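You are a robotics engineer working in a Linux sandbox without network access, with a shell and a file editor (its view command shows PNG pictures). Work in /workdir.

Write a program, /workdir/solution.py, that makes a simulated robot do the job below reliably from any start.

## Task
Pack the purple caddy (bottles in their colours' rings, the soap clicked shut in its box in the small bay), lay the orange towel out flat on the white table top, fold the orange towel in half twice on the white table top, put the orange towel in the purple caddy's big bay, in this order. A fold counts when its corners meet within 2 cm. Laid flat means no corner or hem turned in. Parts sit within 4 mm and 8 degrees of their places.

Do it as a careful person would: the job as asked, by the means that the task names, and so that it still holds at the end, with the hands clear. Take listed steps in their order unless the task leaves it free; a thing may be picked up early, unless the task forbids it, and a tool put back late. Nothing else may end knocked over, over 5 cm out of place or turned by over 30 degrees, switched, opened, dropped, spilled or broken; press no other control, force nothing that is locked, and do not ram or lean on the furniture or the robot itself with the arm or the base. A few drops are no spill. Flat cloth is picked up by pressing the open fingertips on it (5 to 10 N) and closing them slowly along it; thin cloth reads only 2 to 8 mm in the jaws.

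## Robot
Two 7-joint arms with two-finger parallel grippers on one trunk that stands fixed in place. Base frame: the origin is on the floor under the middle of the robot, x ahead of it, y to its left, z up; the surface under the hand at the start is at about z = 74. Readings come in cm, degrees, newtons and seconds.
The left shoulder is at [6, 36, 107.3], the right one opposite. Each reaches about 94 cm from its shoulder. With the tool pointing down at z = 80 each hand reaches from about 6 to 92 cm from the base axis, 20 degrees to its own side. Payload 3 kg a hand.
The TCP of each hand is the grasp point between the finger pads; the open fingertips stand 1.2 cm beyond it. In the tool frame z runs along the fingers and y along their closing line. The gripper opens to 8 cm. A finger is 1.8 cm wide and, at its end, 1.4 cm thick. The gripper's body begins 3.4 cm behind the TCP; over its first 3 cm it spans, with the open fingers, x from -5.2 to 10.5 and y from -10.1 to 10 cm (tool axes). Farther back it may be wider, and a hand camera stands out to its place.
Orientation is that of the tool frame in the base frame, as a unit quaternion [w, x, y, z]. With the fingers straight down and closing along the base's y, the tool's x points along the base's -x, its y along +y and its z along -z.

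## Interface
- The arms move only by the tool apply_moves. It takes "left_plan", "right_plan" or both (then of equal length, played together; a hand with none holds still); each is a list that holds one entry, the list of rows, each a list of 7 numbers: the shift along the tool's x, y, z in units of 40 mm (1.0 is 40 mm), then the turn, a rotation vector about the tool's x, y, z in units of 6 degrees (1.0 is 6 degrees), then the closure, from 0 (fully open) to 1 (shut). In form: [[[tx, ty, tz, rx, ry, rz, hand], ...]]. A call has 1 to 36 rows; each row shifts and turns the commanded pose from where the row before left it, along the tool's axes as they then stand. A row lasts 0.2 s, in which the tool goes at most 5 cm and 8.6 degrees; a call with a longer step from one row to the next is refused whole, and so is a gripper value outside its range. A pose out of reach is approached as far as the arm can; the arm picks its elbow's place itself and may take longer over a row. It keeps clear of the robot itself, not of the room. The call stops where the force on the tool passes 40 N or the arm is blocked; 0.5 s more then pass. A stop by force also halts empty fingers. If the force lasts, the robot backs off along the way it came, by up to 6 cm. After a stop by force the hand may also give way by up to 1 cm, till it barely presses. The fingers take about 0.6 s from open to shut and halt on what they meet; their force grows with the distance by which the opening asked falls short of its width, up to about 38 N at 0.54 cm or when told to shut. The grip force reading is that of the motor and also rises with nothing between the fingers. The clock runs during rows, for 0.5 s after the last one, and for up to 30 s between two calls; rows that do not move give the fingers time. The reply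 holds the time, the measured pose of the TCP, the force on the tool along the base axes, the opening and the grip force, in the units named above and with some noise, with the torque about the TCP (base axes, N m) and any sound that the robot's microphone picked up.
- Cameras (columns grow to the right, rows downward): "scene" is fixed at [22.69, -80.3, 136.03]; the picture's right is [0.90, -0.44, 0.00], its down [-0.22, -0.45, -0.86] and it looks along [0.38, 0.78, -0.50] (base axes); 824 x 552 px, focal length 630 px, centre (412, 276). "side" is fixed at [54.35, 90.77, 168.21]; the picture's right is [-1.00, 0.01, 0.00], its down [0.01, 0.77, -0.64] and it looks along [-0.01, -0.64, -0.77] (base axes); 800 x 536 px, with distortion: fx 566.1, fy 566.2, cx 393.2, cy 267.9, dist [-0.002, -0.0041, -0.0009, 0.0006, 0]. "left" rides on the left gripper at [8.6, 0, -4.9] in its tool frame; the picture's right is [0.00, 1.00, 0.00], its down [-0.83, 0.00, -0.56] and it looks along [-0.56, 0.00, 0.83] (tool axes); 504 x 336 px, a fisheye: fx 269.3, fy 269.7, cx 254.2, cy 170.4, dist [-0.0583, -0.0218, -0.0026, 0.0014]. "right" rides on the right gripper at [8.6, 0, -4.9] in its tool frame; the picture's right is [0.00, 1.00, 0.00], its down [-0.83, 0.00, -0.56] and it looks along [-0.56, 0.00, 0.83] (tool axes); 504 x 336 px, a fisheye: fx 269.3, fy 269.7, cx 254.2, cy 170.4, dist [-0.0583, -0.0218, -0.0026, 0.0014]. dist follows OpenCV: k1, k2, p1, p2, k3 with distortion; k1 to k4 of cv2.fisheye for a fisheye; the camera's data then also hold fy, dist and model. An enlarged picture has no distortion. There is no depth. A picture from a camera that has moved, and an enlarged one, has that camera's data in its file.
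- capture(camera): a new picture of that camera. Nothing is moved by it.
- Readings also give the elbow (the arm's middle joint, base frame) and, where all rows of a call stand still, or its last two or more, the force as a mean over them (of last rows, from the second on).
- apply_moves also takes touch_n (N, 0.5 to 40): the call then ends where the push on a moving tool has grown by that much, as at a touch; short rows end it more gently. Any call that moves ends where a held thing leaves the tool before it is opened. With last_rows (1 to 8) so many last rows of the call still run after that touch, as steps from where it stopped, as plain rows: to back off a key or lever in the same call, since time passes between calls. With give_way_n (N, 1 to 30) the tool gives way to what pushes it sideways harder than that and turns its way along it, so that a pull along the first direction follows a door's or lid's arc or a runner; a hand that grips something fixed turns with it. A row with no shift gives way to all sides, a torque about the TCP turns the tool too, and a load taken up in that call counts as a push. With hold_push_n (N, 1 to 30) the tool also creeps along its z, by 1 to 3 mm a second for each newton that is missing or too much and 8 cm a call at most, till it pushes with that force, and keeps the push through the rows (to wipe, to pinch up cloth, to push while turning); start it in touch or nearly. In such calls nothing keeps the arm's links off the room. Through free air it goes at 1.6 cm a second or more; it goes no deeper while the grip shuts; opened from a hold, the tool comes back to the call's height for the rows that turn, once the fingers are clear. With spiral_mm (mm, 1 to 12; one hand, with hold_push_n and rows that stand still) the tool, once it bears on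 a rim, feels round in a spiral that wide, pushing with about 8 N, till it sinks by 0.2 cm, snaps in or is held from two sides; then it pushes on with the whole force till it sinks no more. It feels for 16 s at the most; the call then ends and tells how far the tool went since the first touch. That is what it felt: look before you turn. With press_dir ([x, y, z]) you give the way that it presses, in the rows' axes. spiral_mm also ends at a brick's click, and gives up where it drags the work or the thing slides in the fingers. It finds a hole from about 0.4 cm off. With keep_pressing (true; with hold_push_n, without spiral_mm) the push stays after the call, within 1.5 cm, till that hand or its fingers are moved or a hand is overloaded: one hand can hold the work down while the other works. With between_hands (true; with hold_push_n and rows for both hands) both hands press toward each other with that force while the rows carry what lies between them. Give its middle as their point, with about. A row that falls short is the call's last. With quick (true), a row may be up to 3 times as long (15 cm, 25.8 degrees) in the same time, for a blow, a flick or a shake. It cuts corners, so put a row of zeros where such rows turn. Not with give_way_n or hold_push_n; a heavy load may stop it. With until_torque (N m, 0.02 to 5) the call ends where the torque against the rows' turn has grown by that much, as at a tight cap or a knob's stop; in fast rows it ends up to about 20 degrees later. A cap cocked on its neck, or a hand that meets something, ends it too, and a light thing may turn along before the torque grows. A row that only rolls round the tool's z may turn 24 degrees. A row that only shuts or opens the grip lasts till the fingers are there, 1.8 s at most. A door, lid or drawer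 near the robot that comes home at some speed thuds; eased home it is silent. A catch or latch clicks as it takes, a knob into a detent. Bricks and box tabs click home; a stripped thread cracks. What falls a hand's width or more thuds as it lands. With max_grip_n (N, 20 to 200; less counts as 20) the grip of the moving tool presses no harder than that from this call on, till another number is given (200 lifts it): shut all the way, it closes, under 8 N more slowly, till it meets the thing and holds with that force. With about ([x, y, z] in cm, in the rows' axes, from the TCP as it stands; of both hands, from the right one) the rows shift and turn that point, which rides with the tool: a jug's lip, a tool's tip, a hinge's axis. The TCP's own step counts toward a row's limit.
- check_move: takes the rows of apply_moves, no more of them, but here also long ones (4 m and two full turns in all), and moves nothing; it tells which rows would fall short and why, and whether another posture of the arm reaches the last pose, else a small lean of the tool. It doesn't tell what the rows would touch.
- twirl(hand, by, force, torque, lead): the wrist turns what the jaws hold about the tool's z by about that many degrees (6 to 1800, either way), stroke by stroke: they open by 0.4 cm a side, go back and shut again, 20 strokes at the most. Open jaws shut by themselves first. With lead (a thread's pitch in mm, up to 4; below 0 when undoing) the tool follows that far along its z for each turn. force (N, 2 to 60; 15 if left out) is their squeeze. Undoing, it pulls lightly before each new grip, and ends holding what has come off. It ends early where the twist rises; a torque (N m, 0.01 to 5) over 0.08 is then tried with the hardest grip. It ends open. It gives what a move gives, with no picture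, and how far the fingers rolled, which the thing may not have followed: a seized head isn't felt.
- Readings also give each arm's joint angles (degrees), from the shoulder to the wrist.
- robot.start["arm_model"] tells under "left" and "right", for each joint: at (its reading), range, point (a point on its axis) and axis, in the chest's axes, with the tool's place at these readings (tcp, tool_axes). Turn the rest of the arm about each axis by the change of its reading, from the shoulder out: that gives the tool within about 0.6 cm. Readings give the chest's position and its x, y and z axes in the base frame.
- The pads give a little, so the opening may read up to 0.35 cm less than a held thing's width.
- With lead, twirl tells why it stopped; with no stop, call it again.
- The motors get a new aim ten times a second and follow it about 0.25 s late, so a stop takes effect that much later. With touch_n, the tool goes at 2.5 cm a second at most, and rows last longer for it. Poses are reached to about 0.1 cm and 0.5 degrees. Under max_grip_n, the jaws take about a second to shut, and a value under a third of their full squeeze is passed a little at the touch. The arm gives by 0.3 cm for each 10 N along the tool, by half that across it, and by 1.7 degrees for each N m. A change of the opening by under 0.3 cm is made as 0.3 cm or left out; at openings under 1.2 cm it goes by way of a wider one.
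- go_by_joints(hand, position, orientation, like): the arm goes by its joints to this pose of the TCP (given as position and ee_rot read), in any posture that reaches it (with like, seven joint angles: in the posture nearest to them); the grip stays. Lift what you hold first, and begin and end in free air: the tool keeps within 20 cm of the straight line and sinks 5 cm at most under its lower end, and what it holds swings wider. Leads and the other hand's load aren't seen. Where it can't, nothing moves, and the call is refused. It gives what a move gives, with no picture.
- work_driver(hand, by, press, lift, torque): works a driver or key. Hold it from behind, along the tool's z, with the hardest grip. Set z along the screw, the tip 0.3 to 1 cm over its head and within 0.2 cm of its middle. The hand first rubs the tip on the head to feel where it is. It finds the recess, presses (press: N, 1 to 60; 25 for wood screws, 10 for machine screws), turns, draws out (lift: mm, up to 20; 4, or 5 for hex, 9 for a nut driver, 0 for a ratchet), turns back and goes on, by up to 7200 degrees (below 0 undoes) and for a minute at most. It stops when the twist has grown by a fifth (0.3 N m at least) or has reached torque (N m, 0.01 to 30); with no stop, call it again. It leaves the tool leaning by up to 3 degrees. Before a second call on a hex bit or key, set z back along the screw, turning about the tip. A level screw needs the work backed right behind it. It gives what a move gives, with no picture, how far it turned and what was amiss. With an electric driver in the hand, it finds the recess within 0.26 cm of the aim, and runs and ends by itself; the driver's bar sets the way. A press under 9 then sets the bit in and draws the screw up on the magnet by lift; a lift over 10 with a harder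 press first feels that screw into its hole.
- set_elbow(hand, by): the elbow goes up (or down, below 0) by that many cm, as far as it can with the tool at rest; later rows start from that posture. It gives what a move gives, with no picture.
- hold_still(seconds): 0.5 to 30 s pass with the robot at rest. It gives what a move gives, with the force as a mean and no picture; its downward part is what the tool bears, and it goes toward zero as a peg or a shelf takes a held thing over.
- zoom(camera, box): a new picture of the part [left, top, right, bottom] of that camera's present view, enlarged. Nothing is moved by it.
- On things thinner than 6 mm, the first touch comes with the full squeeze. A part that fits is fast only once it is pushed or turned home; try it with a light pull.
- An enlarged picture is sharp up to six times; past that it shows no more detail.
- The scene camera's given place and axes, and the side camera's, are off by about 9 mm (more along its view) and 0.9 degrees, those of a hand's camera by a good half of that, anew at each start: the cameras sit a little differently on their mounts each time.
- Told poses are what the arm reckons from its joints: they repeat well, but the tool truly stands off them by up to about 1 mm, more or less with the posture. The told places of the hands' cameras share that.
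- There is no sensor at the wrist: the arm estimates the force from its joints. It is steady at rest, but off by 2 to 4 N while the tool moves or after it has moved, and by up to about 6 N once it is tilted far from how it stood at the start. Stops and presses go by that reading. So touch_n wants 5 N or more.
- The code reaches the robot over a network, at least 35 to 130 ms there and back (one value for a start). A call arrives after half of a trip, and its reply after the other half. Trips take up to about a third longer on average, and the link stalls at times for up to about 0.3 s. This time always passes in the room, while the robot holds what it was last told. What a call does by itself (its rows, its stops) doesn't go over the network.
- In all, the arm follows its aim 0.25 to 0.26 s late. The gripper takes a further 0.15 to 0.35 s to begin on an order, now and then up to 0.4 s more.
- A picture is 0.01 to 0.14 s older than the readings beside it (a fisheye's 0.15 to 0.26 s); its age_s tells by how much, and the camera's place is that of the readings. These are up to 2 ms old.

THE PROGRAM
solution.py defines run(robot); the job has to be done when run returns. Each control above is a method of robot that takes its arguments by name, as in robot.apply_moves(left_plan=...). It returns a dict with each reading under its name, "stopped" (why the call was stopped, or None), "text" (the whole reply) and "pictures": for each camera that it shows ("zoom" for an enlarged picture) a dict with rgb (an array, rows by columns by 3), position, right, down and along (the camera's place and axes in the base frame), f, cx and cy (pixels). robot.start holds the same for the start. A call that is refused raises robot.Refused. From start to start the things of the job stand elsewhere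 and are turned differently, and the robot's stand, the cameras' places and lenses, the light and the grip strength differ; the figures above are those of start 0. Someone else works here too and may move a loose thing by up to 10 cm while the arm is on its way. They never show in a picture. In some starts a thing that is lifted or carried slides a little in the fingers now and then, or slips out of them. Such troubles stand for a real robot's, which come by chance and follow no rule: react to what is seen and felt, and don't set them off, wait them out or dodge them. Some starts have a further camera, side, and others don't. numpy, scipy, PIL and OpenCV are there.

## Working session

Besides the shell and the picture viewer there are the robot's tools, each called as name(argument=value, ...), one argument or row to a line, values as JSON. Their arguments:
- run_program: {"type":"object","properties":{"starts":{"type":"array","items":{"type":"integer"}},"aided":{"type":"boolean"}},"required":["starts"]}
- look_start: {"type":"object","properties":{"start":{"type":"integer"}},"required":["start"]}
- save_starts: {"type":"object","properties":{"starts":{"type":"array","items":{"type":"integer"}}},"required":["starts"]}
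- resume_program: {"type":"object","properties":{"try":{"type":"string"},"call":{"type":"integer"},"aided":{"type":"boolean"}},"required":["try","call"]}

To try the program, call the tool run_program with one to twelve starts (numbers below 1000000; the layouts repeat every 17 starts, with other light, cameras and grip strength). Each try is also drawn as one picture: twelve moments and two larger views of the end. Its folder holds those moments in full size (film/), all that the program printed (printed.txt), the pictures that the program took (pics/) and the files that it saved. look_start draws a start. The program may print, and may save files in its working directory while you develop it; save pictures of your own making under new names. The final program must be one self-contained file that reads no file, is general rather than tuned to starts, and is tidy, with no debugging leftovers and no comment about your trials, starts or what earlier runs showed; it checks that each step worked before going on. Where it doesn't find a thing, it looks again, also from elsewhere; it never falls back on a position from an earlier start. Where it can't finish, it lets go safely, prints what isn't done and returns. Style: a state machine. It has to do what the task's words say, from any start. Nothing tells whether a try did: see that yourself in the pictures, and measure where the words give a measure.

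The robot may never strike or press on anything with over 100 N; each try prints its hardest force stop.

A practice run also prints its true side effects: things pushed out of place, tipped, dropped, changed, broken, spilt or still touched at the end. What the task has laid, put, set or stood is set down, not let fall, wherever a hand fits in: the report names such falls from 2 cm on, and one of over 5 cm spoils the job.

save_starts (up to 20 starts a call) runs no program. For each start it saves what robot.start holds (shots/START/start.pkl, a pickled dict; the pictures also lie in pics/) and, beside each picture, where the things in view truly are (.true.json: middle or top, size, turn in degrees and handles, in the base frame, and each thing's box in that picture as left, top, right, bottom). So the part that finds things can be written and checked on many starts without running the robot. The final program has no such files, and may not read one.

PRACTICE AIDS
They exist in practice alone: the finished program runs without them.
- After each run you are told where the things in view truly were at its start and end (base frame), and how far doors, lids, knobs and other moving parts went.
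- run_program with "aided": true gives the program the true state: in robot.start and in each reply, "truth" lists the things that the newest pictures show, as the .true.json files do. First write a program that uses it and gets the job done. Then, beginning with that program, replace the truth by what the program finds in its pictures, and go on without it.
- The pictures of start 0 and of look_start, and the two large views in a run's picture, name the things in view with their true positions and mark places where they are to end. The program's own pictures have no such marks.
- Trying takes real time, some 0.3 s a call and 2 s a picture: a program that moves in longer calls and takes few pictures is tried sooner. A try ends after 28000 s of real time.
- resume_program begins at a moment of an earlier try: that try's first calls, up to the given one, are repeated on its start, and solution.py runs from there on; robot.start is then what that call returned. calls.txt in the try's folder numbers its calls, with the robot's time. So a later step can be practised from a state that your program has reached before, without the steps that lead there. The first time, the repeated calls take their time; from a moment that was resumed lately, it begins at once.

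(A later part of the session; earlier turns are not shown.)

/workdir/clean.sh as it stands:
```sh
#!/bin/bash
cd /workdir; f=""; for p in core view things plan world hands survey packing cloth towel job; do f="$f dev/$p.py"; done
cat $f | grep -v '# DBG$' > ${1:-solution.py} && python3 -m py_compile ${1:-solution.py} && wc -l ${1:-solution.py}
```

```bash
cd /workdir; cp -r dev dev_v10; ./clean.sh /tmp/clean.py; cat dev/job.py dev/survey.py | grep -v '# DBG$'
```

```text
2502 /tmp/clean.py


# -------------------------------------------------------- the state machine

class State(Enum):
    """Each state has its method in Job, which does the step, checks it and returns the next state."""
    LOOK_ROUND = auto()
    PACK_BOTTLE = auto()
    PACK_SOAP = auto()
    PUT_LID_ON = auto()
    CLICK_LID = auto()
    PACK_BOX = auto()
    CHECK_CADDY = auto()
    REVIEW_TABLE = auto()
    JUDGE_TOWEL = auto()
    RETRIEVE = auto()
    UNFOLD = auto()
    SPREAD = auto()
    SMOOTH = auto()
    FOLD = auto()
    STOW = auto()
    CHECK_BAY = auto()
    REGAIN_TOWEL = auto()
    GIVE_UP = auto()
    LET_GO = auto()
    END = auto()


MOST_SETBACKS, MOST_STEPS, MOST_REFOLDS = 20, 140, 3
BOX_TOLERANCES = (0.28, 0.35, 0.45)          # for the first setting down of the soap box, the second, and later ones


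class Job:
    def __init__(self, robot):
        self.rig, self.world = Rig(robot), World()
        self.hands = Hands(self.rig, self.world)
        self.survey = Survey(self.rig, self.world, self.hands)
        self.packing = Packing(self.rig, self.world, self.hands)
        self.fingers = Fingers(self.rig, self.world, self.hands)
        self.spreading = Spreading(self.rig, self.world, self.fingers)
        self.folding = Folding(self.rig, self.world, self.fingers)
        self.surveyed = self.clicked = self.packed = self.flat = self.stowed = False
        self.box_tries = self.smoothings = self.folds = self.refolds = self.misses = 0
        self.cloth = None             # the towel as it was last judged

    def run(self, state=State.LOOK_ROUND):
        steps = setbacks = 0
        while state is not State.END:
            if (steps > MOST_STEPS or setbacks > MOST_SETBACKS) and state is not State.LET_GO:
                state = State.GIVE_UP
            steps += 1
            try:
                state = getattr(self, state.name.lower())()
            except Exception as setback:        # whatever it was, the hands must not be left as they are
                print(f"{state.name}: {setback}")
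                setbacks += 1
                state = self.after_setback(state)
        self.report()

    def after_setback(self, state):
        if state in (State.GIVE_UP, State.LET_GO):
            return State.LET_GO if state is State.GIVE_UP else State.END
        if not self.packed:
            return State.REVIEW_TABLE if self.surveyed else State.LOOK_ROUND
        return State.REGAIN_TOWEL

    def look_round(self):
        self.survey.first_look()
        self.surveyed = True
        return self.next_to_pack()

    def next_to_pack(self):
        loose = self.world.loose
        steps = ((State.PACK_BOTTLE, any(bottle.name in loose for bottle in BOTTLES)),
                 (State.PACK_SOAP, SOAP.name in loose),
                 (State.PUT_LID_ON, LID.name in loose),
                 (State.CLICK_LID, not self.clicked),
                 (State.PACK_BOX, BOX.name in loose))
        return next((state for state, due in steps if due), State.CHECK_CADDY)

    def pack_bottle(self):
        self.packing.bottle(next(bottle for bottle in BOTTLES if bottle.name in self.world.loose))
        return self.next_to_pack()

    def pack_soap(self):
        self.packing.soap()
        return self.next_to_pack()

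    def put_lid_on(self):
        self.packing.lid()
        return self.next_to_pack()

    def click_lid(self):
        self.packing.click()
        self.clicked = True
        return self.next_to_pack()

    def pack_box(self):
        self.packing.box()
        self.box_tries += 1
        return State.CHECK_CADDY

    def check_caddy(self):
        tolerance = BOX_TOLERANCES[min(self.box_tries, len(BOX_TOLERANCES)) - 1]
        self.packing.check(self.survey.inspect_caddy(), tolerance)
        if self.world.loose:
            return self.next_to_pack()
        self.packed, self.world.towel = True, []
        return State.JUDGE_TOWEL

    def review_table(self):
        for hand in HANDS:
            self.hands.let_go(hand)
        self.survey.review()
        return self.next_to_pack()

    def judge_towel(self):
        """Looks at how the towel lies, which is the check of the step before, and goes on from there."""
        cloth = self.cloth = self.fingers.overview(CLOTH_Z + 0.5 * self.folds)
        on_table = not self.folding.on_caddy(cloth)
        if on_table and self.folds == 2 and cloth.lies_as(FOLDED_TWICE):
            return State.STOW
        if on_table and self.folds == 1 and cloth.lies_as(FOLDED_ONCE):
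            return State.FOLD
        if on_table and self.folds and cloth.share < 0.35:
            return State.UNFOLD
        self.folds = 0
        self.flat = self.smoothings > 0 and cloth.share > 0.95 and cloth.lies_as(FLAT)
        if self.flat:
            return State.FOLD
        if cloth.share > 0.75 and cloth.lies_as(OPEN) and self.smoothings < 3:
            return State.SMOOTH
        self.smoothings = 0
        return State.SPREAD if on_table else State.RETRIEVE

    def retrieve(self):
        self.folding.retrieve()
        return State.JUDGE_TOWEL

    def unfold(self):
        self.folds = self.smoothings = 0
        self.flat, self.refolds = False, self.refolds + 1
        self.spreading.undo(self.cloth.sheet(), self.folding.short)
        return State.SPREAD

    def spread(self):
        if self.fingers.holding:
            self.spreading.step()
        else:
            self.spreading.begin(self.cloth)
        self.misses = 0
        return State.SPREAD if self.fingers.holding else State.JUDGE_TOWEL

    def smooth(self):
        self.smoothings += 1
        self.spreading.smooth(self.cloth.sheet())
        return State.JUDGE_TOWEL

    def fold(self):
        if self.folds:
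            self.folding.second(self.cloth, TOP_PLAY if self.refolds < MOST_REFOLDS else TOP_LIMITS)
        else:
            self.folding.first(self.cloth.sheet())
        self.folds += 1
        return State.JUDGE_TOWEL

    def stow(self):
        self.folding.stow(self.cloth.sheet(), ALL_FAST if self.refolds < MOST_REFOLDS else EMPTY)
        return State.CHECK_BAY

    def check_bay(self):
        self.folding.check_stowed()
        self.stowed = True
        return State.END

    def regain_towel(self):
        """The spreading gets a second go with any grip that is left; a towel that was being folded or carried is set
        down. The second fold of a towel that was lifted in vain no longer counts."""
        fingers, lifted = self.fingers, bool(self.fingers.holding) and self.folds == 2
        self.misses += 1
        if lifted:
            self.folds = 1
        fingers.forget_lost()
        if fingers.holding and lifted:
            self.folding.lay_back()
        elif fingers.holding and self.flat:
            fingers.release(list(fingers.holding))
        elif fingers.holding and self.misses > 1:
            self.spreading.abandon()
        return State.SPREAD if fingers.holding else State.JUDGE_TOWEL

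    def give_up(self):
        if self.packed:
            self.fingers.forget_lost()
        if self.fingers.holding:
            self.fingers.set_down()
        for hand in HANDS:
            self.hands.let_go(hand)
        return State.END

    def let_go(self):
        """What could not be brought to a better place is set down where the hands are."""
        full = self.fingers.holding + list(self.hands.loads)
        if full:
            self.fingers.release(full)
        return State.END

    def report(self):
        steps = {"packing the caddy": self.packed, "laying the towel flat": self.flat,
                 "folding it twice": self.folds == 2, "putting it in the big bay": self.stowed}
        undone = [step for step, done in steps.items() if not done]
        print("Not done: " + ", ".join(undone) + "." if undone else "The job is done.")


def run(robot):
    Job(robot).run()


# ------------------------------------------------------------- looking round

class Survey:
    """Finds the table and what is on it with the cameras on the hands."""

    def __init__(self, rig, world, hands):
        self.rig, self.world, self.hands = rig, world, hands
        self.vain_reviews = 0         # how often in a row a thing was not found again; a poorer fit will do then

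    def overview(self, hand, x, y):
        self.hands.travel(hand, Pose(np.array([x, y, 112.0]), 0.0, np.array([-12.0, 0.0])))
        return self.rig.look(hand)

    def sweep(self, hand, y):
        return [self.overview(hand, x, y) for x in (43.0, 63.0)]

    def find_caddy(self, views):
        """Notes the caddy, the way round that it stands and which ring is where."""
        world, best = self.world, 0.3
        for caddy, _ in candidates(views, [CADDY], world.low, world.high)[:2]:
            for flip in (0.0, 180.0):
                caddy = caddy.nudged(np.r_[np.zeros(5), flip])
                for places in (RING_PLACES, RING_PLACES[::-1]):
                    rings = {bottle.colour: place for bottle, place in zip(BOTTLES, places)}
                    shown = np.mean([max(ring_at(view, colour, caddy.place(place + UP * RING_HEIGHT), 2.0)[1]
                                         for view in views) for colour, place in rings.items()])
                    if shown > best:
                        best, world.caddy, world.rings = shown, caddy, rings
        return world.caddy is not None

    def find_loose(self, views, makes):
        """Notes where these things stand; returns those that the views do not show."""
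        world = self.world
        for make in makes:
            world.loose.pop(make.name, None)
        for colour in {make.colour for make in makes}:
            wanted = [make for make in makes if make.colour == colour]
            found = candidates(views, wanted, world.low, world.high, world.lookalikes(wanted[0]))[:len(wanted)]
            if len(found) == len(wanted):
                found.sort(key=lambda entry: -unevenness(entry[1], entry[0]))
                for make, (thing, _) in zip(wanted, found):
                    world.loose[make.name] = make.standing(thing.p, thing.yaw)
        return [make for make in makes if make.name not in world.loose]

    def find_towel(self, views):
        """Notes the room that the towel takes up."""
        charts = [Chart(view, self.world.low, self.world.high, 0.4, UP * (TABLE_Z + 1.5)) for view in views]
        patches = [(chart, part) for chart in charts for part in chart.parts(chart.mask("orange"), 5.0, 60.0)[:1]]
        whole = [(chart, part) for chart, part in patches if not (chart.grown(part, 1.0) & ~chart.seen).any()]
        if patches:
            border = np.vstack([chart.border(part) for chart, part in (whole[:1] or patches)])
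            core = (border + border.mean(axis=0)) / 2
            self.world.towel = [np.array([at(xy, TABLE_Z + height) for xy in ring])
                                for ring, height in ((border, 4.5), (core, 9.5))]

    def circle(self, hand, middle):
        """Views of a place from three sides."""
        self.hands.take_turn(hand)
        spoke, views = middle[:2] - SHOULDER[hand][:2], []
        middle = SHOULDER[hand][:2] + unit(spoke) * np.clip(norm(spoke), 42.0, 66.0)
        for yaw, shift, z in ((75.0, -7.0, 96.0), (-85.0, 2.0, 102.0), (-170.0, -3.0, 95.0)):
            xy = np.minimum(middle + [0.0, shift], [np.inf, self.world.high[1] - 12.0])
            self.hands.travel(hand, Pose(at(xy, z), heading(spoke) + SIDE[hand] * yaw))
            views.append(self.rig.look(hand))
        return views

    def calibrate(self, hand, views, middle):
        """Views the place from several sides to learn how the camera sits on the hand; returns the things refitted."""
        world = self.world
        views += self.circle(hand, middle)
        things = [world.caddy] + list(world.loose.values())
        sightings = {thing: nearest_outlines(views, thing, 3.0, world.lookalikes(thing)) for thing in things}
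        self.rig.mounts[hand], things, misfit = calibrated({thing: seen for thing, seen in sightings.items() if seen})
        for view in views:
            view.remount(self.rig.mounts[hand])
        if misfit > 0.08:
            raise Setback(f"the views of the {hand} camera do not agree")
        return {thing.name: thing for thing in things}

    def first_look(self):
        rig, world = self.rig, self.world
        views, lane = {"right": []}, np.clip(rig.aim["right"].p[1] - 15.0, -55.0, -10.0)
        for y in (lane, lane - 20.0, lane - 40.0):
            views["right"] += self.sweep("right", max(y, -65.0))
            if self.find_caddy(views["right"]):
                break
        else:
            raise Setback("the caddy is not to be seen")
        _, far_left = table_round([rig.look("left")] + views["right"], world.caddy)
        world.high[1] = max(far_left[1], world.caddy.p[1] + 56.0)
        views["left"] = self.sweep("left", min(rig.aim["left"].p[1] - 8.0, world.high[1] - 16.0))
        world.low, world.high = table_round(views["left"] + views["right"], world.caddy)
        makes = BOTTLES + [SOAP, BOX, LID]
        if self.find_loose(views["left"] + views["right"], makes):
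            self.search(makes)
        self.find_towel(views["right"] + views["left"])
        world.caddy = self.calibrate("right", views["right"], world.caddy.place([-10.0, 0.0, 0.0]))[CADDY.name]
        middle = np.mean([thing.p for thing in world.loose.values()], axis=0)
        found = self.calibrate("left", views["left"], middle)
        world.loose.update({name: thing for name, thing in found.items() if name in world.loose})
        world.low, world.high = table_round(views["left"] + views["right"], world.caddy)

    def search(self, makes):
        """Looks over the table, lane by lane, till all these things are found."""
        world, views = self.world, []
        for hand, y in (("left", world.high[1] - 20.0), ("right", world.caddy.p[1] + 22.0),
                        ("left", world.high[1] - 32.0), ("right", world.caddy.p[1])):
            self.hands.take_turn(hand)
            views += self.sweep(hand, y)
            missing = self.find_loose(views, makes)
            if not missing:
                return
        raise Setback("not to be seen: " + ", ".join(make.name for make in missing))

    def both_lanes(self):
        """Views of the whole table."""
        views = []
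        lanes = {"left": self.world.high[1] - 22.0, "right": self.world.caddy.p[1] + 14.0}
        for hand in sorted(HANDS, key=self.hands.parked):
            self.hands.take_turn(hand)
            views += self.sweep(hand, lanes[hand])
        return views

    def refit(self, thing, views, reach, slack=0.0):
        """The thing where these views agree that it stands, within reach of its last place; None if they don't."""
        seen = nearest_outlines(views, thing, reach, self.world.lookalikes(thing))
        found, misfit = fitted(thing, seen) if len(seen) > 1 else (None, np.inf)
        return found if misfit < 0.1 + slack + norm(thing.size) / 600.0 else None

    def stray(self, thing, views):
        """Looks for a thing that has left its place and may have fallen over."""
        world, patches = self.world, []
        hiders = world.lookalikes(thing) + [world.goal(other) for other in world.packed.values()]
        for view in views:
            chart = Chart(view, world.low, world.high, 0.3, UP * (TABLE_Z + 2.0))
            for other in hiders:
                chart.seen &= ~chart.inside(chart.cast(other.hull))
            parts = chart.parts(chart.mask(thing.colour), 3.0, 6.0)[:3]
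            patches += [(part.sum(), chart.xy[part].mean(axis=0)) for part in parts]
        tried = []
        for _, centre in sorted(patches, key=lambda patch: -patch[0]):
            if len(tried) < 3 and all(norm(centre - other) > 6.0 for other in tried):
                tried.append(centre)
                hand = min(HANDS, key=lambda h: abs(norm(centre - SHOULDER[h][:2]) - 45.0))
                found = fitted_however_it_lies(thing, centre, self.circle(hand, centre), hiders)
                if found is not None:
                    return found
        raise Setback(f"the {thing.name} is not to be seen on the table")

    def inspect_caddy(self):
        """Views of the caddy's small bays."""
        return self.circle("right", self.world.caddy.place([-12.0, 0.0, 0.0]))

    def review(self):
        """Looks the table over again and notes where everything has come to lie."""
        world, views = self.world, self.both_lanes()
        caddy = self.refit(world.caddy, views, 12.0)
        if caddy is None and self.find_caddy(views):
            caddy = self.refit(world.caddy, views, 3.0)
        if caddy is not None and norm(caddy.p - world.caddy.p) + abs(wrap(caddy.yaw - world.caddy.yaw)) / 3.0 > 0.6:
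            world.caddy = caddy
        self.find_towel(views)
        if LID.name in world.loose:
            box = world.loose[BOX.name]
            shut = None if SOAP.name in world.loose else self.refit(SHUT_BOX.standing(box.p, box.yaw), views, 3.0)
            world.loose[BOX.name] = shut or replace(box, cap=SOAP_IN_BOX)
            if shut is not None:
                del world.loose[LID.name]
        strays, slack = [], 0.08 * min(self.vain_reviews, 2)
        for name in sorted(world.loose, key=lambda name: name != BOX.name):
            thing = world.loose[name]
            in_place = name != LID.name and world.off_place(thing, views) < 1.0
            found = world.goal(thing) if in_place else self.refit(thing.on_table(), views, 6.0, slack)
            world.loose[name] = found or thing
            strays += [thing] * (found is None)
        self.vain_reviews += 1
        for thing in strays:
            world.loose[thing.name] = self.stray(thing, views)
        self.vain_reviews = 0
```

```bash
cd /workdir; cat dev/hands.py dev/packing.py | grep -v '# DBG$'
```

```text
# --------------------------------------------------------------- the hands

GATE = {h: Pose(np.array([30.0, 48.0 * SIDE[h], 110.0]), 10.0 * SIDE[h]) for h in HANDS}
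PARK = {h: Pose(np.array([18.0, 70.0 * SIDE[h], 110.0]), 30.0 * SIDE[h]) for h in HANDS}
FREE_Z = 93.0                 # an empty hand passes over everything at this height


class Hands:
    """Moves over the table, and taking and setting down rigid things."""

    def __init__(self, rig, world):
        self.rig, self.world = rig, world
        self.loads = {}               # hand: the thing that it holds

    def over_table(self, pose):
        """The nearest pose in which the hand can turn without passing the table's left edge."""
        return replace(pose, p=np.minimum(pose.p, [np.inf, self.world.high[1] - 9.0, np.inf]))

    def route(self, hand, goal):
        """Up, round and down to the goal."""
        start = self.rig.aim[hand]
        across = arc(hand, self.over_table(start), self.over_table(goal), 8)
        return [pose.at_height(max(pose.p[2], FREE_Z)) for pose in [start] + across + [goal]] + [goal]

    def travel(self, hand, goal):
        rig = self.rig
        if self.parked(hand):
            rig.go({hand: GATE[hand]})
        if abs(rig.arms[hand].posture(rig.aim[hand]) - rig.joints(hand)).max() > 60.0:
            rig.go({hand: self.route(hand, self.home(hand))})
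            rig.untwist(hand)
        rig.go({hand: self.route(hand, goal)})

    def home(self, hand):
        """A pose high over the table's near side in which the arm is at ease."""
        y = np.clip(self.rig.aim[hand].p[1], *sorted((SIDE[hand] * 5.0, SIDE[hand] * 45.0)))
        return Pose(np.array([45.0, min(y, self.world.high[1] - 18.0), 106.0]))

    def parked(self, hand):
        return norm(self.rig.aim[hand].p - PARK[hand].p) < 10.0

    def park(self, hand):
        if not self.parked(hand):
            self.travel(hand, GATE[hand])
            self.rig.go({hand: PARK[hand]})

    def take_turn(self, hand):
        self.park(OTHER[hand])

    def take(self, name, plan_for):
        """Grips the thing, following it if it has been moved; returns the transfer that it was taken for."""
        rig, world = self.rig, self.world
        for _ in range(5):
            thing = world.loose[name]
            plan = plan_for(thing)
            hand, load = plan.hand, Load.of(thing, plan.take)
            self.take_turn(hand)
            rig.opening[hand] = FULL_OPENING
            self.travel(hand, plan.take.at_height(max(thing.hull[:, 2].max() + 6.5, 86.0)))
            found = world.follow(rig.look(hand), name, 12.0)
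            if found is None:
                raise Setback(f"the {name} is not where it was")
            unturned = thing.round or abs(wrap(found.yaw - thing.yaw, 180.0)) < 10.0
            in_place = unturned and norm(found.centre - thing.centre) < 1.0
            if in_place and self.grasp(hand, found, load.pose_for(found, plan.take)):
                self.loads[hand] = load
                del world.loose[name]
                return plan
            self.let_go(hand)
        raise Setback(f"the {name} does not let itself be taken")

    def grasp(self, hand, thing, pose):
        """Feels the open fingers down round the thing and shuts them; tells whether they hold it."""
        rig, width = self.rig, grip_width(thing, pose)
        rig.opening[hand] = width + PLAY_TO_TAKE
        rig.go({hand: pose.at_height(thing.hull[:, 2].max() + TIP + 1.0)})
        if rig.move({hand: pose}, 0.5, touch_n=8.0):
            return False
        rig.settle(hand, pose)
        rig.grip({hand: 0.0})
        return abs(rig.width(hand) - width) < 0.4

    def check_grip(self, hand, width, name):
        if abs(self.rig.width(hand) - width) > 0.4:
            raise Setback(f"the jaws read {self.rig.width(hand):.1f} cm, not {width:.1f}, round the {name}")

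    def carry(self, hand, goal, margin=1.8):
        """Lifts the load clear of all that is on its way and brings it to hover over the goal."""
        rig, load, width = self.rig, self.loads[hand], self.rig.width(hand)
        start, goal = rig.aim[hand], unwound(hand, goal)
        spin = goal.yaw - start.yaw
        ends = [self.over_table(pose) if abs(spin) > 15.0 else pose for pose in (start, goal)]
        way = self.world.low_way(hand, load.thing, ends[0].p[:2], ends[1].p[:2])
        shares = np.linspace(0.0, 1.0, max(len(way), 2 + int(abs(spin) / 7.0)))
        way = np.array([np.interp(shares, np.linspace(0.0, 1.0, len(way)), column) for column in way.T]).T
        poses = [start] + [replace(start.spun(s * spin), p=at(xy, start.p[2])) for s, xy in zip(shares, way)] + [goal]
        legs = [(a, b, norm(b.p[:2] - a.p[:2]) / 3.0 + norm(b.lean - a.lean) / 8.0) for a, b in zip(poses, poses[1:])]
        poses = [start] + [a.toward(b, s) for a, b, steps in legs for s in np.linspace(0.0, 1.0, 2 + int(steps))[1:]]
        obstacles = self.world.obstacles()
        clouds = [np.vstack([hand_points(pose, width), load.at(pose).hull]) for pose in poses]
        height = margin + max(pose.p[2] + (obstacles.ground(cloud, 1.5) - cloud[:, 2]).max()
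                              for pose, cloud in zip(poses, clouds))
        rig.go({hand: [pose.at_height(height) for pose in poses]}, 2.5)
        self.check_grip(hand, width, load.thing.name)

    def lower(self, hand, pose, force=8.0, margin=1.8):
        """Carries the load over its place and feels it down; returns by how much it stayed too high."""
        rig, width = self.rig, self.rig.width(hand)
        self.carry(hand, pose, margin)
        rig.settle(hand, pose.at_height(rig.aim[hand].p[2]))
        for _ in range(3):
            rig.move({hand: rig.aim[hand].at_height(pose.p[2] - 0.4)}, 0.3, touch_n=force)
            if rig.pose(hand).p[2] - pose.p[2] < 0.9:
                break
        self.check_grip(hand, width, self.loads[hand].thing.name)
        return rig.pose(hand).p[2] - pose.p[2]

    def release(self, hand):
        """Opens the fingers and draws them up; returns the thing where it was left."""
        rig = self.rig
        thing = self.loads.pop(hand).at(rig.pose(hand))
        rig.grip({hand: max(grip_width(thing, rig.pose(hand)), rig.width(hand)) + PLAY_TO_LEAVE})
        rig.go({hand: rig.aim[hand].at_height(max(thing.hull[:, 2].max() + 6.5, 86.0))}, 3.0)
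        rig.opening[hand] = FULL_OPENING
        return thing

    def let_go(self, hand):
        """Sets down what the hand may still hold, on a free spot, and leaves the hand open and clear."""
        rig, world = self.rig, self.world
        if hand in self.loads:
            load = self.loads[hand]
            thing = load.at(rig.aim[hand])
            if rig.width(hand) > 1.5:
                spot = world.free_spots(thing, thing.centre)[0]
                pose = load.pose_for(thing.on_table(), rig.aim[hand]) if thing.R[2, 2] > 0.8 else rig.aim[hand]
                pose = pose.moved(at(spot - thing.centre, TABLE_Z - load.at(pose).hull[:, 2].min()))
                self.lower(hand, pose, 6.0, 3.0)
            world.loose[thing.name] = self.release(hand)
        elif rig.aim[hand].p[2] < FREE_Z:
            rig.grip({hand: rig.width(hand) + 1.0})
            rig.go({hand: rig.aim[hand].at_height(FREE_Z)}, 3.0)
        rig.opening[hand] = FULL_OPENING

    def poke(self, thing):
        """Brings a hand over the thing; returns it and its pose with the fingertips on the thing's top."""
        obstacles, top = self.world.obstacles(thing.name), at(thing.centre, thing.hull[:, 2].max() + TIP)

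        def ease(option):
            hand, pose = option
            room = min(reach_margin(hand, pose.raised(6.0)), obstacles.clearance(hand_points(pose, 1.0)), 1.5)
            detour = 0.5 * self.parked(hand) + 0.001 * abs(wrap(pose.yaw - self.rig.aim[hand].yaw))
            return room - detour - 0.1 * norm(pose.lean)
        hand, pose = max(((hand, leaned_out(hand, top, thing.yaw + spin)) for hand in HANDS
                          for spin in np.arange(0.0, 360.0, 45.0)), key=ease)
        self.take_turn(hand)
        if norm(self.rig.aim[hand].p - pose.p) > 8.0 or abs(wrap(pose.yaw - self.rig.aim[hand].yaw)) > 10.0:
            self.travel(hand, pose.raised(6.0))
        return hand, pose

    def drag(self, thing):
        """Draws a thing that is hemmed in toward free room, with the fingertips pressed on its top."""
        rig = self.rig
        pull = 5.0 * unit(at(self.world.free_spots(thing, (thing.centre + HANDY) / 2)[0] - thing.centre, 0.0))
        hand, pose = self.poke(thing)
        rig.opening[hand] = 1.0
        rig.go({hand: [pose.raised(5.0), pose.raised(2.0)]}, 1.0)
        if rig.move({hand: pose.raised(-2.0)}, 0.3, touch_n=6.0):
            rig.move({hand: [rig.aim[hand].raised(-0.1), rig.aim[hand].moved(pull - 0.1 * UP)]}, 0.4, touch_n=15.0)


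# ------------------------------------------------------------------ packing

# The lid fits too closely to be set straight down. It goes on corner first and draws the box into line as it levels.
# Each stage: where that corner is, along, across and above its seat, and how much higher the next corners are.
LID_CORNER = np.array([4.1, 2.5, 0.0])
LID_STAGES = ((0.3, 0.3, 1.3, 1.0), (0.3, 0.3, 0.0, 1.0), (0.3, 0.3, 0.0, 1.0), (0.05, 0.05, 0.0, 0.95),
              (0.0, 0.0, 0.05, 0.6), (-0.4, 0.0, 0.05, 0.55), (-0.4, -0.4, 0.05, 0.55), (-0.6, -0.4, 0.05, 0.45),
              (-0.6, -0.7, 0.05, 0.4), (-0.8, -0.7, 0.05, 0.3), (-0.8, -0.95, 0.05, 0.2), (-0.9, -1.05, 0.1, 0.0))


class Packing:
    """The steps that fill the caddy."""

    def __init__(self, rig, world, hands):
        self.rig, self.world, self.hands = rig, world, hands
        self.lid_turn = 0.0           # which corner of the lid goes first

    def plan_for(self, thing):
        world = self.world
        plan = world.transfer(thing, world.goal(thing))
        if plan is None:
            box_blocked = thing.name in (SOAP.name, LID.name) and world.can_take(thing)
            self.hands.drag(world.loose[BOX.name] if box_blocked else thing)
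            raise Setback(f"there was no room to move the {thing.name}")
        return plan

    def fetch(self, name):
        """Gets a loose thing into a hand that can put it in its place, by way of stops on the table where needed.
        Returns that hand and its pose at the place."""
        world, hands = self.world, self.hands
        for _ in range(5):
            plan = hands.take(name, self.plan_for)
            if norm(plan.goal.p - world.goal(plan.goal).p) < 0.1:
                return plan.hand, plan.put
            hands.lower(plan.hand, plan.put, 6.0)
            world.loose[name] = hands.release(plan.hand)
        raise Setback(f"the {name} does not get nearer to its place")

    def lookouts(self, hand, pose, lead):
        """Poses beside this one from which the load's place shows, those within reach and over low ground first."""
        world, load = self.world, self.hands.loads[hand]
        ahead, aside = (at(unit(pose.R[:2, k]), 0.0) for k in (0, 1))
        shifts = [-lead * ahead] + [side * (load.thing.size[1] + 2.0) * aside - 0.5 * lead * ahead for side in (-1, 1)]
        obstacles = world.obstacles()

        def drawbacks(hover):
            inside = min((hover.p[:2] - world.low).min(), (world.high - hover.p[:2]).min())
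            return (reach_margin(hand, hover.raised(5.0)) < 0.5, inside < 4.5,
                    max(obstacles.ground(load.at(hover).hull, 1.5).max(), TABLE_Z + 5.0))
        return sorted((pose.moved(shift) for shift in shifts), key=drawbacks)

    def sight_place(self, hand, pose, lead, find):
        """Hovers beside the load's place and has `find` note where that is now; returns the pose there."""
        hands, load = self.hands, self.hands.loads[hand]
        for choice, margin in ((0, 1.8), (1, 1.8), (0, 6.0)):
            hands.carry(hand, self.lookouts(hand, pose, lead)[choice], margin)
            before = self.world.goal(load.thing)
            if find(self.rig.look(hand), load.at(self.rig.pose(hand))):
                goal = self.world.goal(load.thing)
                pose = load.pose_for(goal, pose)
                if norm(goal.p - before.p) < 1.0:
                    return pose
        raise Setback(f"the place for the {load.thing.name} is not where it was")

    def find_ring(self, view, bottle):
        world = self.world
        top = world.goal(bottle).p + UP * RING_HEIGHT
        found, shown = ring_at(view, bottle.colour, top, 1.0)
        if shown > 0.4:
            world.caddy = world.caddy.nudged(np.r_[found - top, np.zeros(3)])
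        return shown > 0.4

    def find_box(self, view, load=None):
        found = self.world.follow(view, BOX.name, 12.0, load)
        return found is not None

    def insert(self, hand, pose, lift=0.0):
        """Lowers the load into its place and lets go of it there."""
        name = self.hands.loads[hand].thing.name
        high = self.hands.lower(hand, pose)
        if high > 1.4:
            raise Setback(f"the {name} does not go into its place")
        self.rig.go({hand: self.rig.aim[hand].raised(lift)})
        self.world.loose[name] = self.hands.release(hand)

    def confirm(self, thing, view, tolerance):
        if self.world.off_place(thing, [view]) > tolerance:
            raise Setback(f"the {thing.name} is not in its place")

    def arrived(self, name):
        thing = self.world.loose[name]
        return thing.R[2, 2] > 0.99 and norm(thing.p - self.world.goal(thing).p) < 0.7

    def bottle(self, bottle):
        world = self.world
        if not self.arrived(bottle.name):
            hand, pose = self.fetch(bottle.name)
            self.insert(hand, self.sight_place(hand, pose, 4.8, self.find_ring))
            self.confirm(bottle, self.rig.look(hand), 1.3)
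        del world.loose[bottle.name]
        world.packed[bottle.name] = bottle

    def soap(self):
        world = self.world
        if not self.arrived(SOAP.name):
            hand, pose = self.fetch(SOAP.name)
            self.insert(hand, self.sight_place(hand, pose, 3.0, self.find_box), 0.15)
            world.loose[BOX.name] = replace(world.loose[BOX.name], cap=SOAP_IN_BOX)
            view = self.rig.look(hand)
            self.find_box(view)
            self.confirm(SOAP, view, 1.2)
        del world.loose[SOAP.name]

    def lid(self):
        rig, world, hands = self.rig, self.world, self.hands
        hand, pose = self.fetch(LID.name)
        pose = self.sight_place(hand, pose, 3.0, self.find_box)
        hands.carry(hand, pose)
        self.lid_turn += 180.0
        seat, load = world.goal(LID).nudged(np.r_[np.zeros(5), self.lid_turn]), hands.loads[hand]
        path = []
        for *shift, rise in LID_STAGES:
            R = seat.R @ turn(np.degrees([-rise / 2 / LID_CORNER[1], rise / 2 / LID_CORNER[0], 0.0]))
            path.append(load.pose_for(replace(seat, p=seat.place(LID_CORNER + shift) - R @ LID_CORNER, R=R), pose))
        rig.go({hand: path[0]})
        rig.settle(hand, path[0])
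        rig.sounds = ""
        jammed = rig.move({hand: path[1:]}, 0.17, touch_n=16.0)
        bears = not jammed and rig.move({hand: rig.aim[hand].raised(-0.9)}, 0.2, touch_n=6.0)
        high = rig.pose(hand).p[2] - pose.p[2]
        hands.check_grip(hand, LID.size[1], LID.name)
        seated = bears and abs(high) < 0.22
        if not seated and not rig.heard_click():
            raise Setback("the lid does not go down on the box")
        del world.loose[BOX.name]
        hands.loads[hand] = Load.of(SHUT_BOX.standing(at(seat.p, TABLE_Z), seat.yaw), pose)
        if not seated:                # it has snapped on at a slant, and the box hangs on it
            hands.lower(hand, pose)
        world.loose[BOX.name] = hands.release(hand).on_table()

    def click(self):
        """Presses on the lid till it is heard to snap."""
        rig, world, hands = self.rig, self.world, self.hands
        for force in (26.0, 35.0):
            box = world.loose[BOX.name]
            hand, top = hands.poke(box)
            if world.follow(rig.look(hand), BOX.name, 12.0) is None or norm(world.loose[BOX.name].p - box.p) > 1.0:
                raise Setback("the soap box is not where it was")
            rig.opening[hand] = 1.0
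            rig.go({hand: [top.raised(4.0), top.raised(1.2)]}, 2.0)
            rig.move({hand: top.raised(-1.9)}, 0.2, touch_n=force)
            rig.go({hand: top.raised(6.0)})
            rig.opening[hand] = FULL_OPENING
            if rig.heard_click():
                return
        raise Setback("the lid was not heard to click")

    def box(self):
        self.insert(*self.fetch(BOX.name))
        box = self.world.loose[BOX.name]
        self.world.loose[BOX.name] = replace(BOX_IN_BAY, p=box.p, R=box.R)

    def check(self, views, tolerance):
        """Notes which things sit in their places in the caddy, and the others as loose."""
        world = self.world
        offs = {bottle: world.off_place(bottle, views, 2) for bottle in BOTTLES}
        offs[BOX_IN_BAY] = world.off_place(BOX_IN_BAY, views)
        for thing, off in offs.items():
            if off < tolerance:
                world.loose.pop(thing.name, None)
                world.packed[thing.name] = thing
            elif world.packed.pop(thing.name, None) is not None:
                world.loose[thing.name] = world.goal(thing)
        strays = [thing.name for thing, off in offs.items() if off > 1.5]
        if strays:
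            raise Setback("not in its place in the caddy: " + ", ".join(strays))
```

```bash
cd /workdir; sed -n 1,424p dev/towel.py | grep -v '# DBG$'
```

```text
# ----------------------------------------------------------- handling cloth

PINCH_OPENING = 6.5
EMPTY = 0.12                  # shut jaws that read less hold nothing
SCOOP_SINK = 0.3              # a scoop is aimed this far under the table top, so that both fingertips bear firmly
TOUCH_Z = CLOTH_Z + TIP       # the TCP's height with the fingertips on one layer
HOVER_Z = 89.0
TWO_HAND_HANG, ONE_HAND_HANG = 110.0, 126.0      # heights at which the towel hangs free
TRAILING = ((0.0, ONE_HAND_HANG), (18.0, 116.0), (44.0, 89.0))          # way and height of a hand that draws it along
SETTING_DOWN = ((4.0, ONE_HAND_HANG), (6.0, 108.0), (35.0, 81.0))


class Fingers:
    """Looking at the towel, pinching it and letting go of it."""

    def __init__(self, rig, world, hands):
        self.rig, self.world, self.hands = rig, world, hands
        self.holding = []             # the hands that hold the towel, the older grip first
        self.deeper = 0.0             # how much further in the next scoop begins

    @property
    def site(self):
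        """Where the middle of the spread towel's near hem is to lie."""
        world = self.world
        return np.array([max(world.low[0] + 4.0, 41.0), (world.caddy.points[:, 1].max() + world.high[1]) / 2 + 1.0])

    def lookout(self, hand, place=None):
        """A pose from which the hand's camera has this place, or its side of the site, right under it."""
        place = self.site + [TOWEL_WIDTH / 2, 18.0 * SIDE[hand]] if place is None else place
        pose = Pose(at(place, 118.0), 0.0, np.array([-17.0, 0.0]))
        return pose.moved(unit(at(SHOULDER[hand] - pose.p, 0.0)) * max(3.0 - reach_margin(hand, pose), 0.0))

    def aside(self, hand):
        """Where a hand waits while the other one works."""
        side = SIDE[hand]
        return Pose(np.array([32.0, side * max(side * self.site[1] + 34.0, 42.0), 108.0]), -45.0 * side)

    def travel(self, goals):
        """Brings the hands to these poses together."""
        rig, hands = self.rig, self.hands
        for hand in goals:
            if hands.parked(hand):
                rig.go({hand: GATE[hand]})
        rig.go({hand: hands.route(hand, goal) for hand, goal in goals.items()})
        for hand in goals:
            rig.untwist(hand, 15.0)

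    def look(self, hand, z=CLOTH_Z):
        cloth = Cloth(self.rig.look(hand), self.world.low, self.world.high, z)
        return cloth

    def overview(self, z=CLOTH_Z):
        """The towel from above: from over the site, or else from over the caddy."""
        over_site = {hand: self.lookout(hand) for hand in HANDS}
        for goals in (over_site, {"right": self.lookout("right", self.world.caddy.p)}):
            self.travel(goals)
            cloths = [cloth for cloth in (self.look(hand, z) for hand in goals) if cloth.share > 0.0]
            if any(cloth.whole for cloth in cloths):
                break
        if not cloths:
            raise Setback("the towel is not to be seen")
        return max(cloths, key=lambda cloth: (cloth.whole, -norm(cloth.chart.view.p[:2] - cloth.border.mean(axis=0))))

    def pose_at(self, hand, xy, yaw, opening=PINCH_OPENING, z=TOUCH_Z):
        """The pose for a pinch there, leaned about the closing line where the reach needs it; None if there is none."""
        obstacles = self.world.obstacles()
        for angle in (0.0, 10.0, -10.0, 20.0, -20.0, 30.0, -30.0):
            pose = unwound(hand, Pose(at(xy, z), yaw, angle * direction(yaw)))
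            if (min(reach_margin(hand, pose), reach_margin(hand, pose.at_height(FREE_Z))) > 0.7
                    and obstacles.clearance(hand_points(pose, opening)) > 0.3):
                return pose
        return None

    def feel_down(self, hand, force, sink=0.0):
        """Lowers the fingertips on to the cloth, but never quite on to the bare table."""
        rig = self.rig
        floor = rig.aim[hand].raised(TABLE_Z + 0.2 - hand_points(rig.pose(hand), rig.opening[hand])[:, 2].min())
        rig.move({hand: floor}, 0.35, touch_n=force)
        if sink:
            rig.move({hand: floor.at_height(max(rig.aim[hand].p[2] - sink, floor.p[2]))})

    def press(self, poses, opening, sink):
        rig = self.rig
        rig.opening.update({hand: opening for hand in poses})
        rig.go({hand: pose.raised(4.0) for hand, pose in poses.items()})
        for hand in poses:
            self.feel_down(hand, 7.0, sink)

    def pinch(self, poses, opening=PINCH_OPENING, sink=0.25):
        """Presses the open fingertips on the cloth and shuts them slowly along it."""
        self.press(poses, opening, sink)
        self.holding += list(poses)
        for rows in (6, 2):
            self.rig.grip({hand: 0.0 for hand in poses}, rows)
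        self.check_hold()

    def scoop(self, hand, end, inward, rise, least):
        """Takes all the layers of a folded end. The inner fingertip stands on them, so high over the table, while the
        outer one starts at `end`, on the table, and pushes them against it. If the jaws then read less than they
        should, a layer is missing: the end is put back, and the next attempt begins further in."""
        rig, end = self.rig, end + self.deeper * inward

        def pose(opening):
            lean = min(np.degrees(np.arcsin(rise / (opening + FINGER))), 25.0)
            cos, sin = direction(lean)
            heel = at(end + (FULL_OPENING - opening - FINGER) * inward, TABLE_Z - SCOOP_SINK)
            return Pose(heel + (opening / 2 + FINGER) * at(cos * inward, sin) - TIP * at(sin * inward, -cos),
                        wrap(heading(inward) + 90.0, 180.0), lean * inward)
        openings = np.linspace(FULL_OPENING, least + 0.1, round(2.5 * (FULL_OPENING - least)))
        poses = [pose(opening) for opening in openings]
        if self.world.obstacles().clearance(np.vstack([hand_points(pose, 1.0) for pose in poses])) < 0.0:
            raise Setback("there is no room at the towel's end")
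        rig.opening[hand] = FULL_OPENING
        rig.go({hand: poses[0].raised(3.0)})
        rig.go({hand: poses[0]}, 0.4)
        self.holding.append(hand)
        rig.glide(hand, poses[1:], openings[1:])
        rig.grip({hand: 0.0})
        width = rig.width(hand)
        if width < least:
            rig.glide(hand, poses[::-1], openings[::-1])
            self.holding, self.deeper = [], (self.deeper + 0.35) % 1.0
            raise Setback(f"the jaws read only {width:.2f} cm round the towel's end")
        self.deeper = 0.0

    def check_hold(self, least=EMPTY):
        for hand in self.holding:
            if self.rig.width(hand) < least:
                raise Setback(f"the {hand} hand has no hold of the towel")

    def carry(self, stations, step=3.0):
        """Leads the hands with the towel through these stations, each a pose for every hand that moves."""
        self.rig.go({hand: [station[hand] for station in stations] for hand in stations[0]}, step)
        self.check_hold()

    def open(self, hands, opening=PINCH_OPENING, rows=4):
        self.rig.grip({hand: opening for hand in hands}, rows)
        self.rig.grip({hand: opening for hand in hands})
        self.holding = [hand for hand in self.holding if hand not in hands]

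    def lift_off(self, hands):
        rig = self.rig
        rig.go({hand: rig.aim[hand].at_height(max(rig.aim[hand].p[2], FREE_Z)) for hand in hands}, 2.0)
        rig.opening.update({hand: FULL_OPENING for hand in hands})

    def release(self, hands):
        """Sets the fingertips down, opens them along the cloth and draws them up."""
        for hand in hands:
            self.feel_down(hand, 6.0)
        self.open(hands)
        self.lift_off(hands)

    def draw(self, stations):
        """Lets the towel hang from one hand and draws it across the site; returns where from and which way."""
        rig, hand = self.rig, self.holding[0]
        start, way = self.site + [0.0, -7.0 - 9.0 * SIDE[hand]], unit([26.0, 36.0 * SIDE[hand]])
        path = [leaned_out(hand, at(start + far * way, z), heading(-way)) for far, z in stations]
        self.travel({OTHER[hand]: self.aside(OTHER[hand])})
        self.carry([{hand: rig.aim[hand].at_height(max(rig.aim[hand].p[2], 104.0))}, {hand: path[0]}])
        rig.untwist(hand, 15.0)
        rig.wait(1.0)
        self.carry([{hand: pose} for pose in path[1:]], 2.0)
        return start, way

    def drop_older_grip(self):
        self.open(self.holding[:1], FULL_OPENING, 1)

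    def set_down(self):
        """Draws the towel out on the site and lets go of it; returns where that was."""
        if len(self.holding) > 1:
            self.drop_older_grip()
        hand = self.holding[0]
        self.draw(SETTING_DOWN)
        self.release([hand])
        return self.rig.aim[hand].p[:2]

    def take_anywhere(self, cloth, z=TOUCH_Z):
        """Pinches the towel as near its middle as a hand can get; returns that hand."""
        middle = cloth.border.mean(axis=0)
        for xy in sorted(cloth.chart.xy[cloth.mask][::97], key=lambda xy: norm(xy - middle)):
            for hand, yaw in ((hand, yaw) for hand in reversed(HANDS) for yaw in (0.0, 90.0, -90.0, 180.0)):
                pose = self.pose_at(hand, xy, yaw, z=z)
                if pose is not None:
                    self.travel({OTHER[hand]: self.aside(OTHER[hand])})
                    self.travel({hand: pose.at_height(FREE_Z)})
                    self.pinch({hand: pose})
                    return hand
        raise Setback("the towel can't be reached")

    def forget_lost(self):
        """Opens and lifts the hands that have no hold."""
        rig = self.rig
        for hand in HANDS:
            if hand not in self.holding or rig.width(hand) < EMPTY:
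                self.open([hand])
                self.lift_off([hand])


PINCH_DEPTH = 4.0             # how far in from a tip the fingers take it
HEM_GAPS = (33.0, 41.0)       # so far apart are hands that hold the ends of a long hem
DIAGONAL_GAP = 45.5           # and from this far they hold opposite corners
HEM_DROP, DIAGONAL_DROP = 25.0, 21.5             # how far the towel hangs down from these lines
LEAST_SPAN = 28.0             # the hands need so much room between them
ONE_LAYER = 0.65              # jaws that read less hold a single layer
BUNCH = 1.1                   # jaws that read more hold several parts of the towel, which then does not unfold
TOP_LAYER = (1.8, 1.4, 1.0)   # heights at which the fingertips feel for the top one of four layers


class Spreading:
    """Lays the towel out. What hangs lowest is a corner, and trails flat when it is drawn over the table.
    So the hands take turns till they hold opposite corners, and from there get to the ends of a long hem."""

    def __init__(self, rig, world, fingers):
        self.rig, self.world, self.fingers = rig, world, fingers
        self.way = None               # with a long hem in the hands: toward which side it is laid
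        self.clean = {}               # hand: whether it holds one layer of a flat corner
        self.bunch = None             # where a grip was given up that led nowhere
        self.by_hem = False           # whether the last spreading began with a hem

    def pose_for(self, hand, tip, turns=(0.0,)):
        place = tip.p + PINCH_DEPTH * tip.inward
        poses = (self.fingers.pose_at(hand, place, heading(tip.inward) + spin) for spin in turns)
        return next((pose for pose in poses if pose is not None), None)

    def sight(self, hand, tip, reach=4.5):
        """The tip as the hand sees it from close by."""
        cloth = self.fingers.look(hand)
        near = [other for other in cloth.tips() if norm(other.p - tip.p) < reach]
        if not near and cloth.gap(tip.p) > 2.5:
            raise Setback("the towel is not where it was")
        return min(near, key=lambda other: norm(other.p - tip.p) + 30.0 * other.fill, default=tip)

    def take(self, tips, turns=(0.0,)):
        """Looks at each tip from close by and pinches it."""
        self.fingers.travel({hand: self.pose_for(hand, tip, turns).at_height(FREE_Z) for hand, tip in tips.items()})
        seen = {hand: self.sight(hand, tip) for hand, tip in tips.items()}
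        self.fingers.pinch({hand: self.pose_for(hand, seen[hand], turns) or self.pose_for(hand, tip, turns)
                            for hand, tip in tips.items()})
        self.clean.update({hand: tip.flat and self.rig.width(hand) < ONE_LAYER for hand, tip in seen.items()})

    def free_hem(self, cloth):
        """The ends of a long hem that lies straight and open, for the left and the right hand, or None."""
        corners = [tip for tip in cloth.tips() if tip.flat]
        hems = []
        for left, right in ((a, b) for a in corners for b in corners if a.p[1] - b.p[1] > 15.0):
            along, length = unit(right.p - left.p), norm(right.p - left.p)
            square = all(0.4 < cosine < 0.92 for cosine in (left.inward @ along, -right.inward @ along))
            bow = max(cloth.gap(left.p + s * length * along) for s in np.linspace(0.1, 0.9, 9))
            straight = 39.0 < length < 48.0 and square and bow < 4.0
            if straight and self.pose_for("left", left) and self.pose_for("right", right):
                hems.append((bow - length, {"left": left, "right": right}))
        return min(hems, key=lambda hem: hem[0])[1] if hems else None

    def begin(self, cloth):
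        """Takes a long hem if the towel lies nearly open, or else the tip most like a corner, or else its middle."""
        fingers, hem = self.fingers, self.free_hem(cloth) if cloth.share > 0.7 and not self.by_hem else None
        shunned = cloth.border.mean(axis=0) if self.bunch is None else self.bunch
        self.way, self.clean, self.bunch, self.by_hem = None, dict.fromkeys(HANDS, False), None, hem is not None
        if hem is not None:
            self.take(hem)
            self.way = -np.sign(hem["left"].inward[0] + hem["right"].inward[0])
            return

        def doubt(option):
            hand, tip = option
            strain = abs(norm(tip.p - SHOULDER[hand][:2]) - 55.0)
            return tip.fill + 0.2 * (tip.fill < 0.19) - 0.007 * norm(tip.p - shunned) + 0.001 * strain
        turns = (0.0, 180.0)
        options = [(hand, tip) for tip in cloth.tips() for hand in HANDS if self.pose_for(hand, tip, turns)]
        if not options:
            fingers.take_anywhere(cloth)
        for tries_left in (2, 1, 0) if options else ():
            hand, tip = min(options, key=doubt)
            options = [option for option in options if norm(option[1].p - tip.p) > 8.0]
            fingers.travel({OTHER[hand]: fingers.aside(OTHER[hand])})
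            self.take({hand: tip}, turns)
            if self.rig.width(hand) < BUNCH or not (options and tries_left):
                return
            fingers.open([hand])
            fingers.lift_off([hand])

    def undo(self, sheet, short):
        """Takes the folded towel by the corner of its top layer alone, which ends so much before the others."""
        rig, fingers, hand, inward = self.rig, self.fingers, "right", unit(sheet.ahead + sheet.left)
        corner = sheet.near(hand) + max(short, 0.0) * sheet.left
        pose = fingers.pose_at(hand, corner + 3.5 * inward, heading(inward), FULL_OPENING)
        if pose is None:
            raise Setback("the towel's corner is out of reach")
        fingers.travel({OTHER[hand]: fingers.aside(OTHER[hand])})
        fingers.travel({hand: pose.at_height(FREE_Z)})
        for height in TOP_LAYER:
            rig.opening[hand] = FULL_OPENING
            rig.go({hand: pose.raised(4.5)})
            rig.go({hand: pose.raised(height)}, 0.5)
            for rows in (6, 2):
                rig.grip({hand: 0.0}, rows)
            if rig.width(hand) > EMPTY:
                break
        fingers.holding = [hand]
        fingers.check_hold()
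        self.way, self.clean = None, {hand: rig.width(hand) < ONE_LAYER, OTHER[hand]: False}

    def abandon(self):
        """Sets the towel down, to be taken by another tip."""
        self.bunch = self.fingers.set_down()

    def trail(self):
        """Draws the towel over the table with one hand and takes the trailing corner with the other."""
        fingers, holder, self.way = self.fingers, self.fingers.holding[0], None
        free, (start, way) = OTHER[holder], fingers.draw(TRAILING)
        fingers.travel({free: Pose(at(start - 2.0 * way, 100.0), heading(way))})
        tips = sorted(fingers.look(free).tips(), key=lambda tip: tip.p @ way + 20.0 * tip.fill)
        spans = [(self.rig.aim[holder].p[:2] - tip.p) @ way for tip in tips]
        for tip, span in zip(tips, spans):
            if span > max(LEAST_SPAN, spans[0] - 5.0) and self.pose_for(free, tip):
                return self.take({free: tip})
        self.abandon()

    def abreast(self, x, z, gap):
        """Both hands over the site, facing each other."""
        y = self.fingers.site[1]
        return {hand: leaned_out(hand, [x, y + SIDE[hand] * gap / 2, z], -90.0 * SIDE[hand], 1.0) for hand in HANDS}

    def gap(self):
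        return norm(self.rig.aim["left"].p - self.rig.aim["right"].p)

    def stretch(self, way):
        """Lifts the towel to where its laying begins and draws it taut; returns how far the hands are apart then."""
        rig, fingers = self.rig, self.fingers
        x = fingers.site[0] + TOWEL_WIDTH / 2 - way * 16.0
        lifted = {hand: rig.aim[hand].raised(8.0).moved(1.5 * unit(rig.aim[OTHER[hand]].p - rig.aim[hand].p))
                  for hand in HANDS}
        fingers.carry([lifted, self.abreast(x, TWO_HAND_HANG, np.clip(self.gap() - 5.0, 20.0, 32.0))])
        for hand in HANDS:
            rig.untwist(hand, 12.0)
        rig.move(self.abreast(x, TWO_HAND_HANG, DIAGONAL_GAP + 1.5), 0.5, touch_n=6.0)
        fingers.check_hold()
        return self.gap()

    def lay(self, way, drop):
        """Draws the hanging towel on to the site, outward or inward, on a slope that keeps its corners out."""
        middle, gap = self.fingers.site[0] + TOWEL_WIDTH / 2, min(self.gap() - 1.0, 44.0)
        stations = [self.abreast(middle + way * far, TABLE_Z + height, gap)
                    for far, height in ((-17.0, drop + 8.0), (-19.0, drop + 3.0), (-5.0, drop - 6.0), (10.5, 3.1))]
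        self.fingers.carry(stations[:2], 2.0)
        self.rig.wait(1.5)
        self.fingers.carry(stations[2:], 2.0)

    def lay_flaps(self, way, free):
        """Lays the towel from opposite corners and lets go with one hand; returns what that hand sees of it."""
        self.lay(way, DIAGONAL_DROP)
        self.fingers.release([free])
        self.fingers.travel({free: self.fingers.lookout(free)})
        cloth = self.fingers.look(free)
        return cloth, [tip for tip in cloth.tips() if self.pose_for(free, tip)]

    def change_corner(self):
        """From opposite corners the towel is laid as two flaps, one on the other. The better grip stays. The flap with
        its long hem in that grip has to be on top, which its stripes tell; the other hand goes to its corner."""
        rig, way = self.rig, 1.0
        free, keeper = sorted(self.fingers.holding, key=self.clean.get)
        cloth, tips = self.lay_flaps(way, free)
        if tips and cloth.slant() * SIDE[keeper] > 0.0:
            self.take({free: max(tips, key=lambda tip: SIDE[free] * tip.p[1])})
            way = -1.0
            cloth, tips = self.lay_flaps(way, free)
        kept = rig.aim[keeper].p[:2]
        tips = [tip for tip in tips
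                if way * (kept - tip.p)[0] > 10.0 and 31.0 < norm(tip.p - kept) < 46.0 and tip.fill < 0.37]
        if tips and cloth.slant() * SIDE[keeper] * way < 0.0:
            self.take({free: tips[0]})
            self.way = -way

    def step(self):
        """The next move with the towel in the hands."""
        fingers = self.fingers
        if len(fingers.holding) == 1:
            return self.trail()
        gap = self.stretch(self.way or 1.0)
        if self.way is not None and HEM_GAPS[0] < gap < HEM_GAPS[1]:
            self.lay(self.way, HEM_DROP)
            fingers.release(HANDS)
        elif self.way is None and gap >= DIAGONAL_GAP:
            self.change_corner()
        else:
            fingers.drop_older_grip()

    def draw_hem(self, corners, way, x):
        """Presses a fingertip on each end of the far or the near hem and draws it taut, to lie along this x."""
        rig, fingers, inset = self.rig, self.fingers, 2.5
        goals = self.abreast(x - way * inset, TOUCH_Z, TOWEL_LENGTH - 2.0 * inset)
        guesses = {hand: Tip(corner, unit([-way, -SIDE[hand]]), 0.25) for hand, corner in corners.items()}

        def over(hand, tip):
            pose = leaned_out(hand, at(tip.p + inset * np.sqrt(2.0) * tip.inward, TOUCH_Z), goals[hand].yaw, 1.0)
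            return replace(pose, lean=max(pose.lean, goals[hand].lean, key=norm))
        fingers.travel({hand: over(hand, tip).at_height(HOVER_Z) for hand, tip in guesses.items()})
        fingers.press({hand: over(hand, self.sight(hand, tip, 11.0)) for hand, tip in guesses.items()}, 0.0, 0.1)
        rig.move({hand: replace(rig.aim[hand], p=at(goals[hand].p, rig.aim[hand].p[2])) for hand in HANDS}, 0.7)
        fingers.lift_off(HANDS)

    def smooth(self, sheet):
        """Draws the waves out of the open towel, by its far hem and then by its near hem, and leaves it on the site."""
        site, corners = self.fingers.site[0], {hand: sheet.near(hand) for hand in HANDS}
        near = max(site + 1.5, max(corner[0] for corner in corners.values())) + 1.0
        if near < site + 6.0:
            self.draw_hem({hand: sheet.far(hand) for hand in HANDS}, 1.0, near + TOWEL_WIDTH)
```

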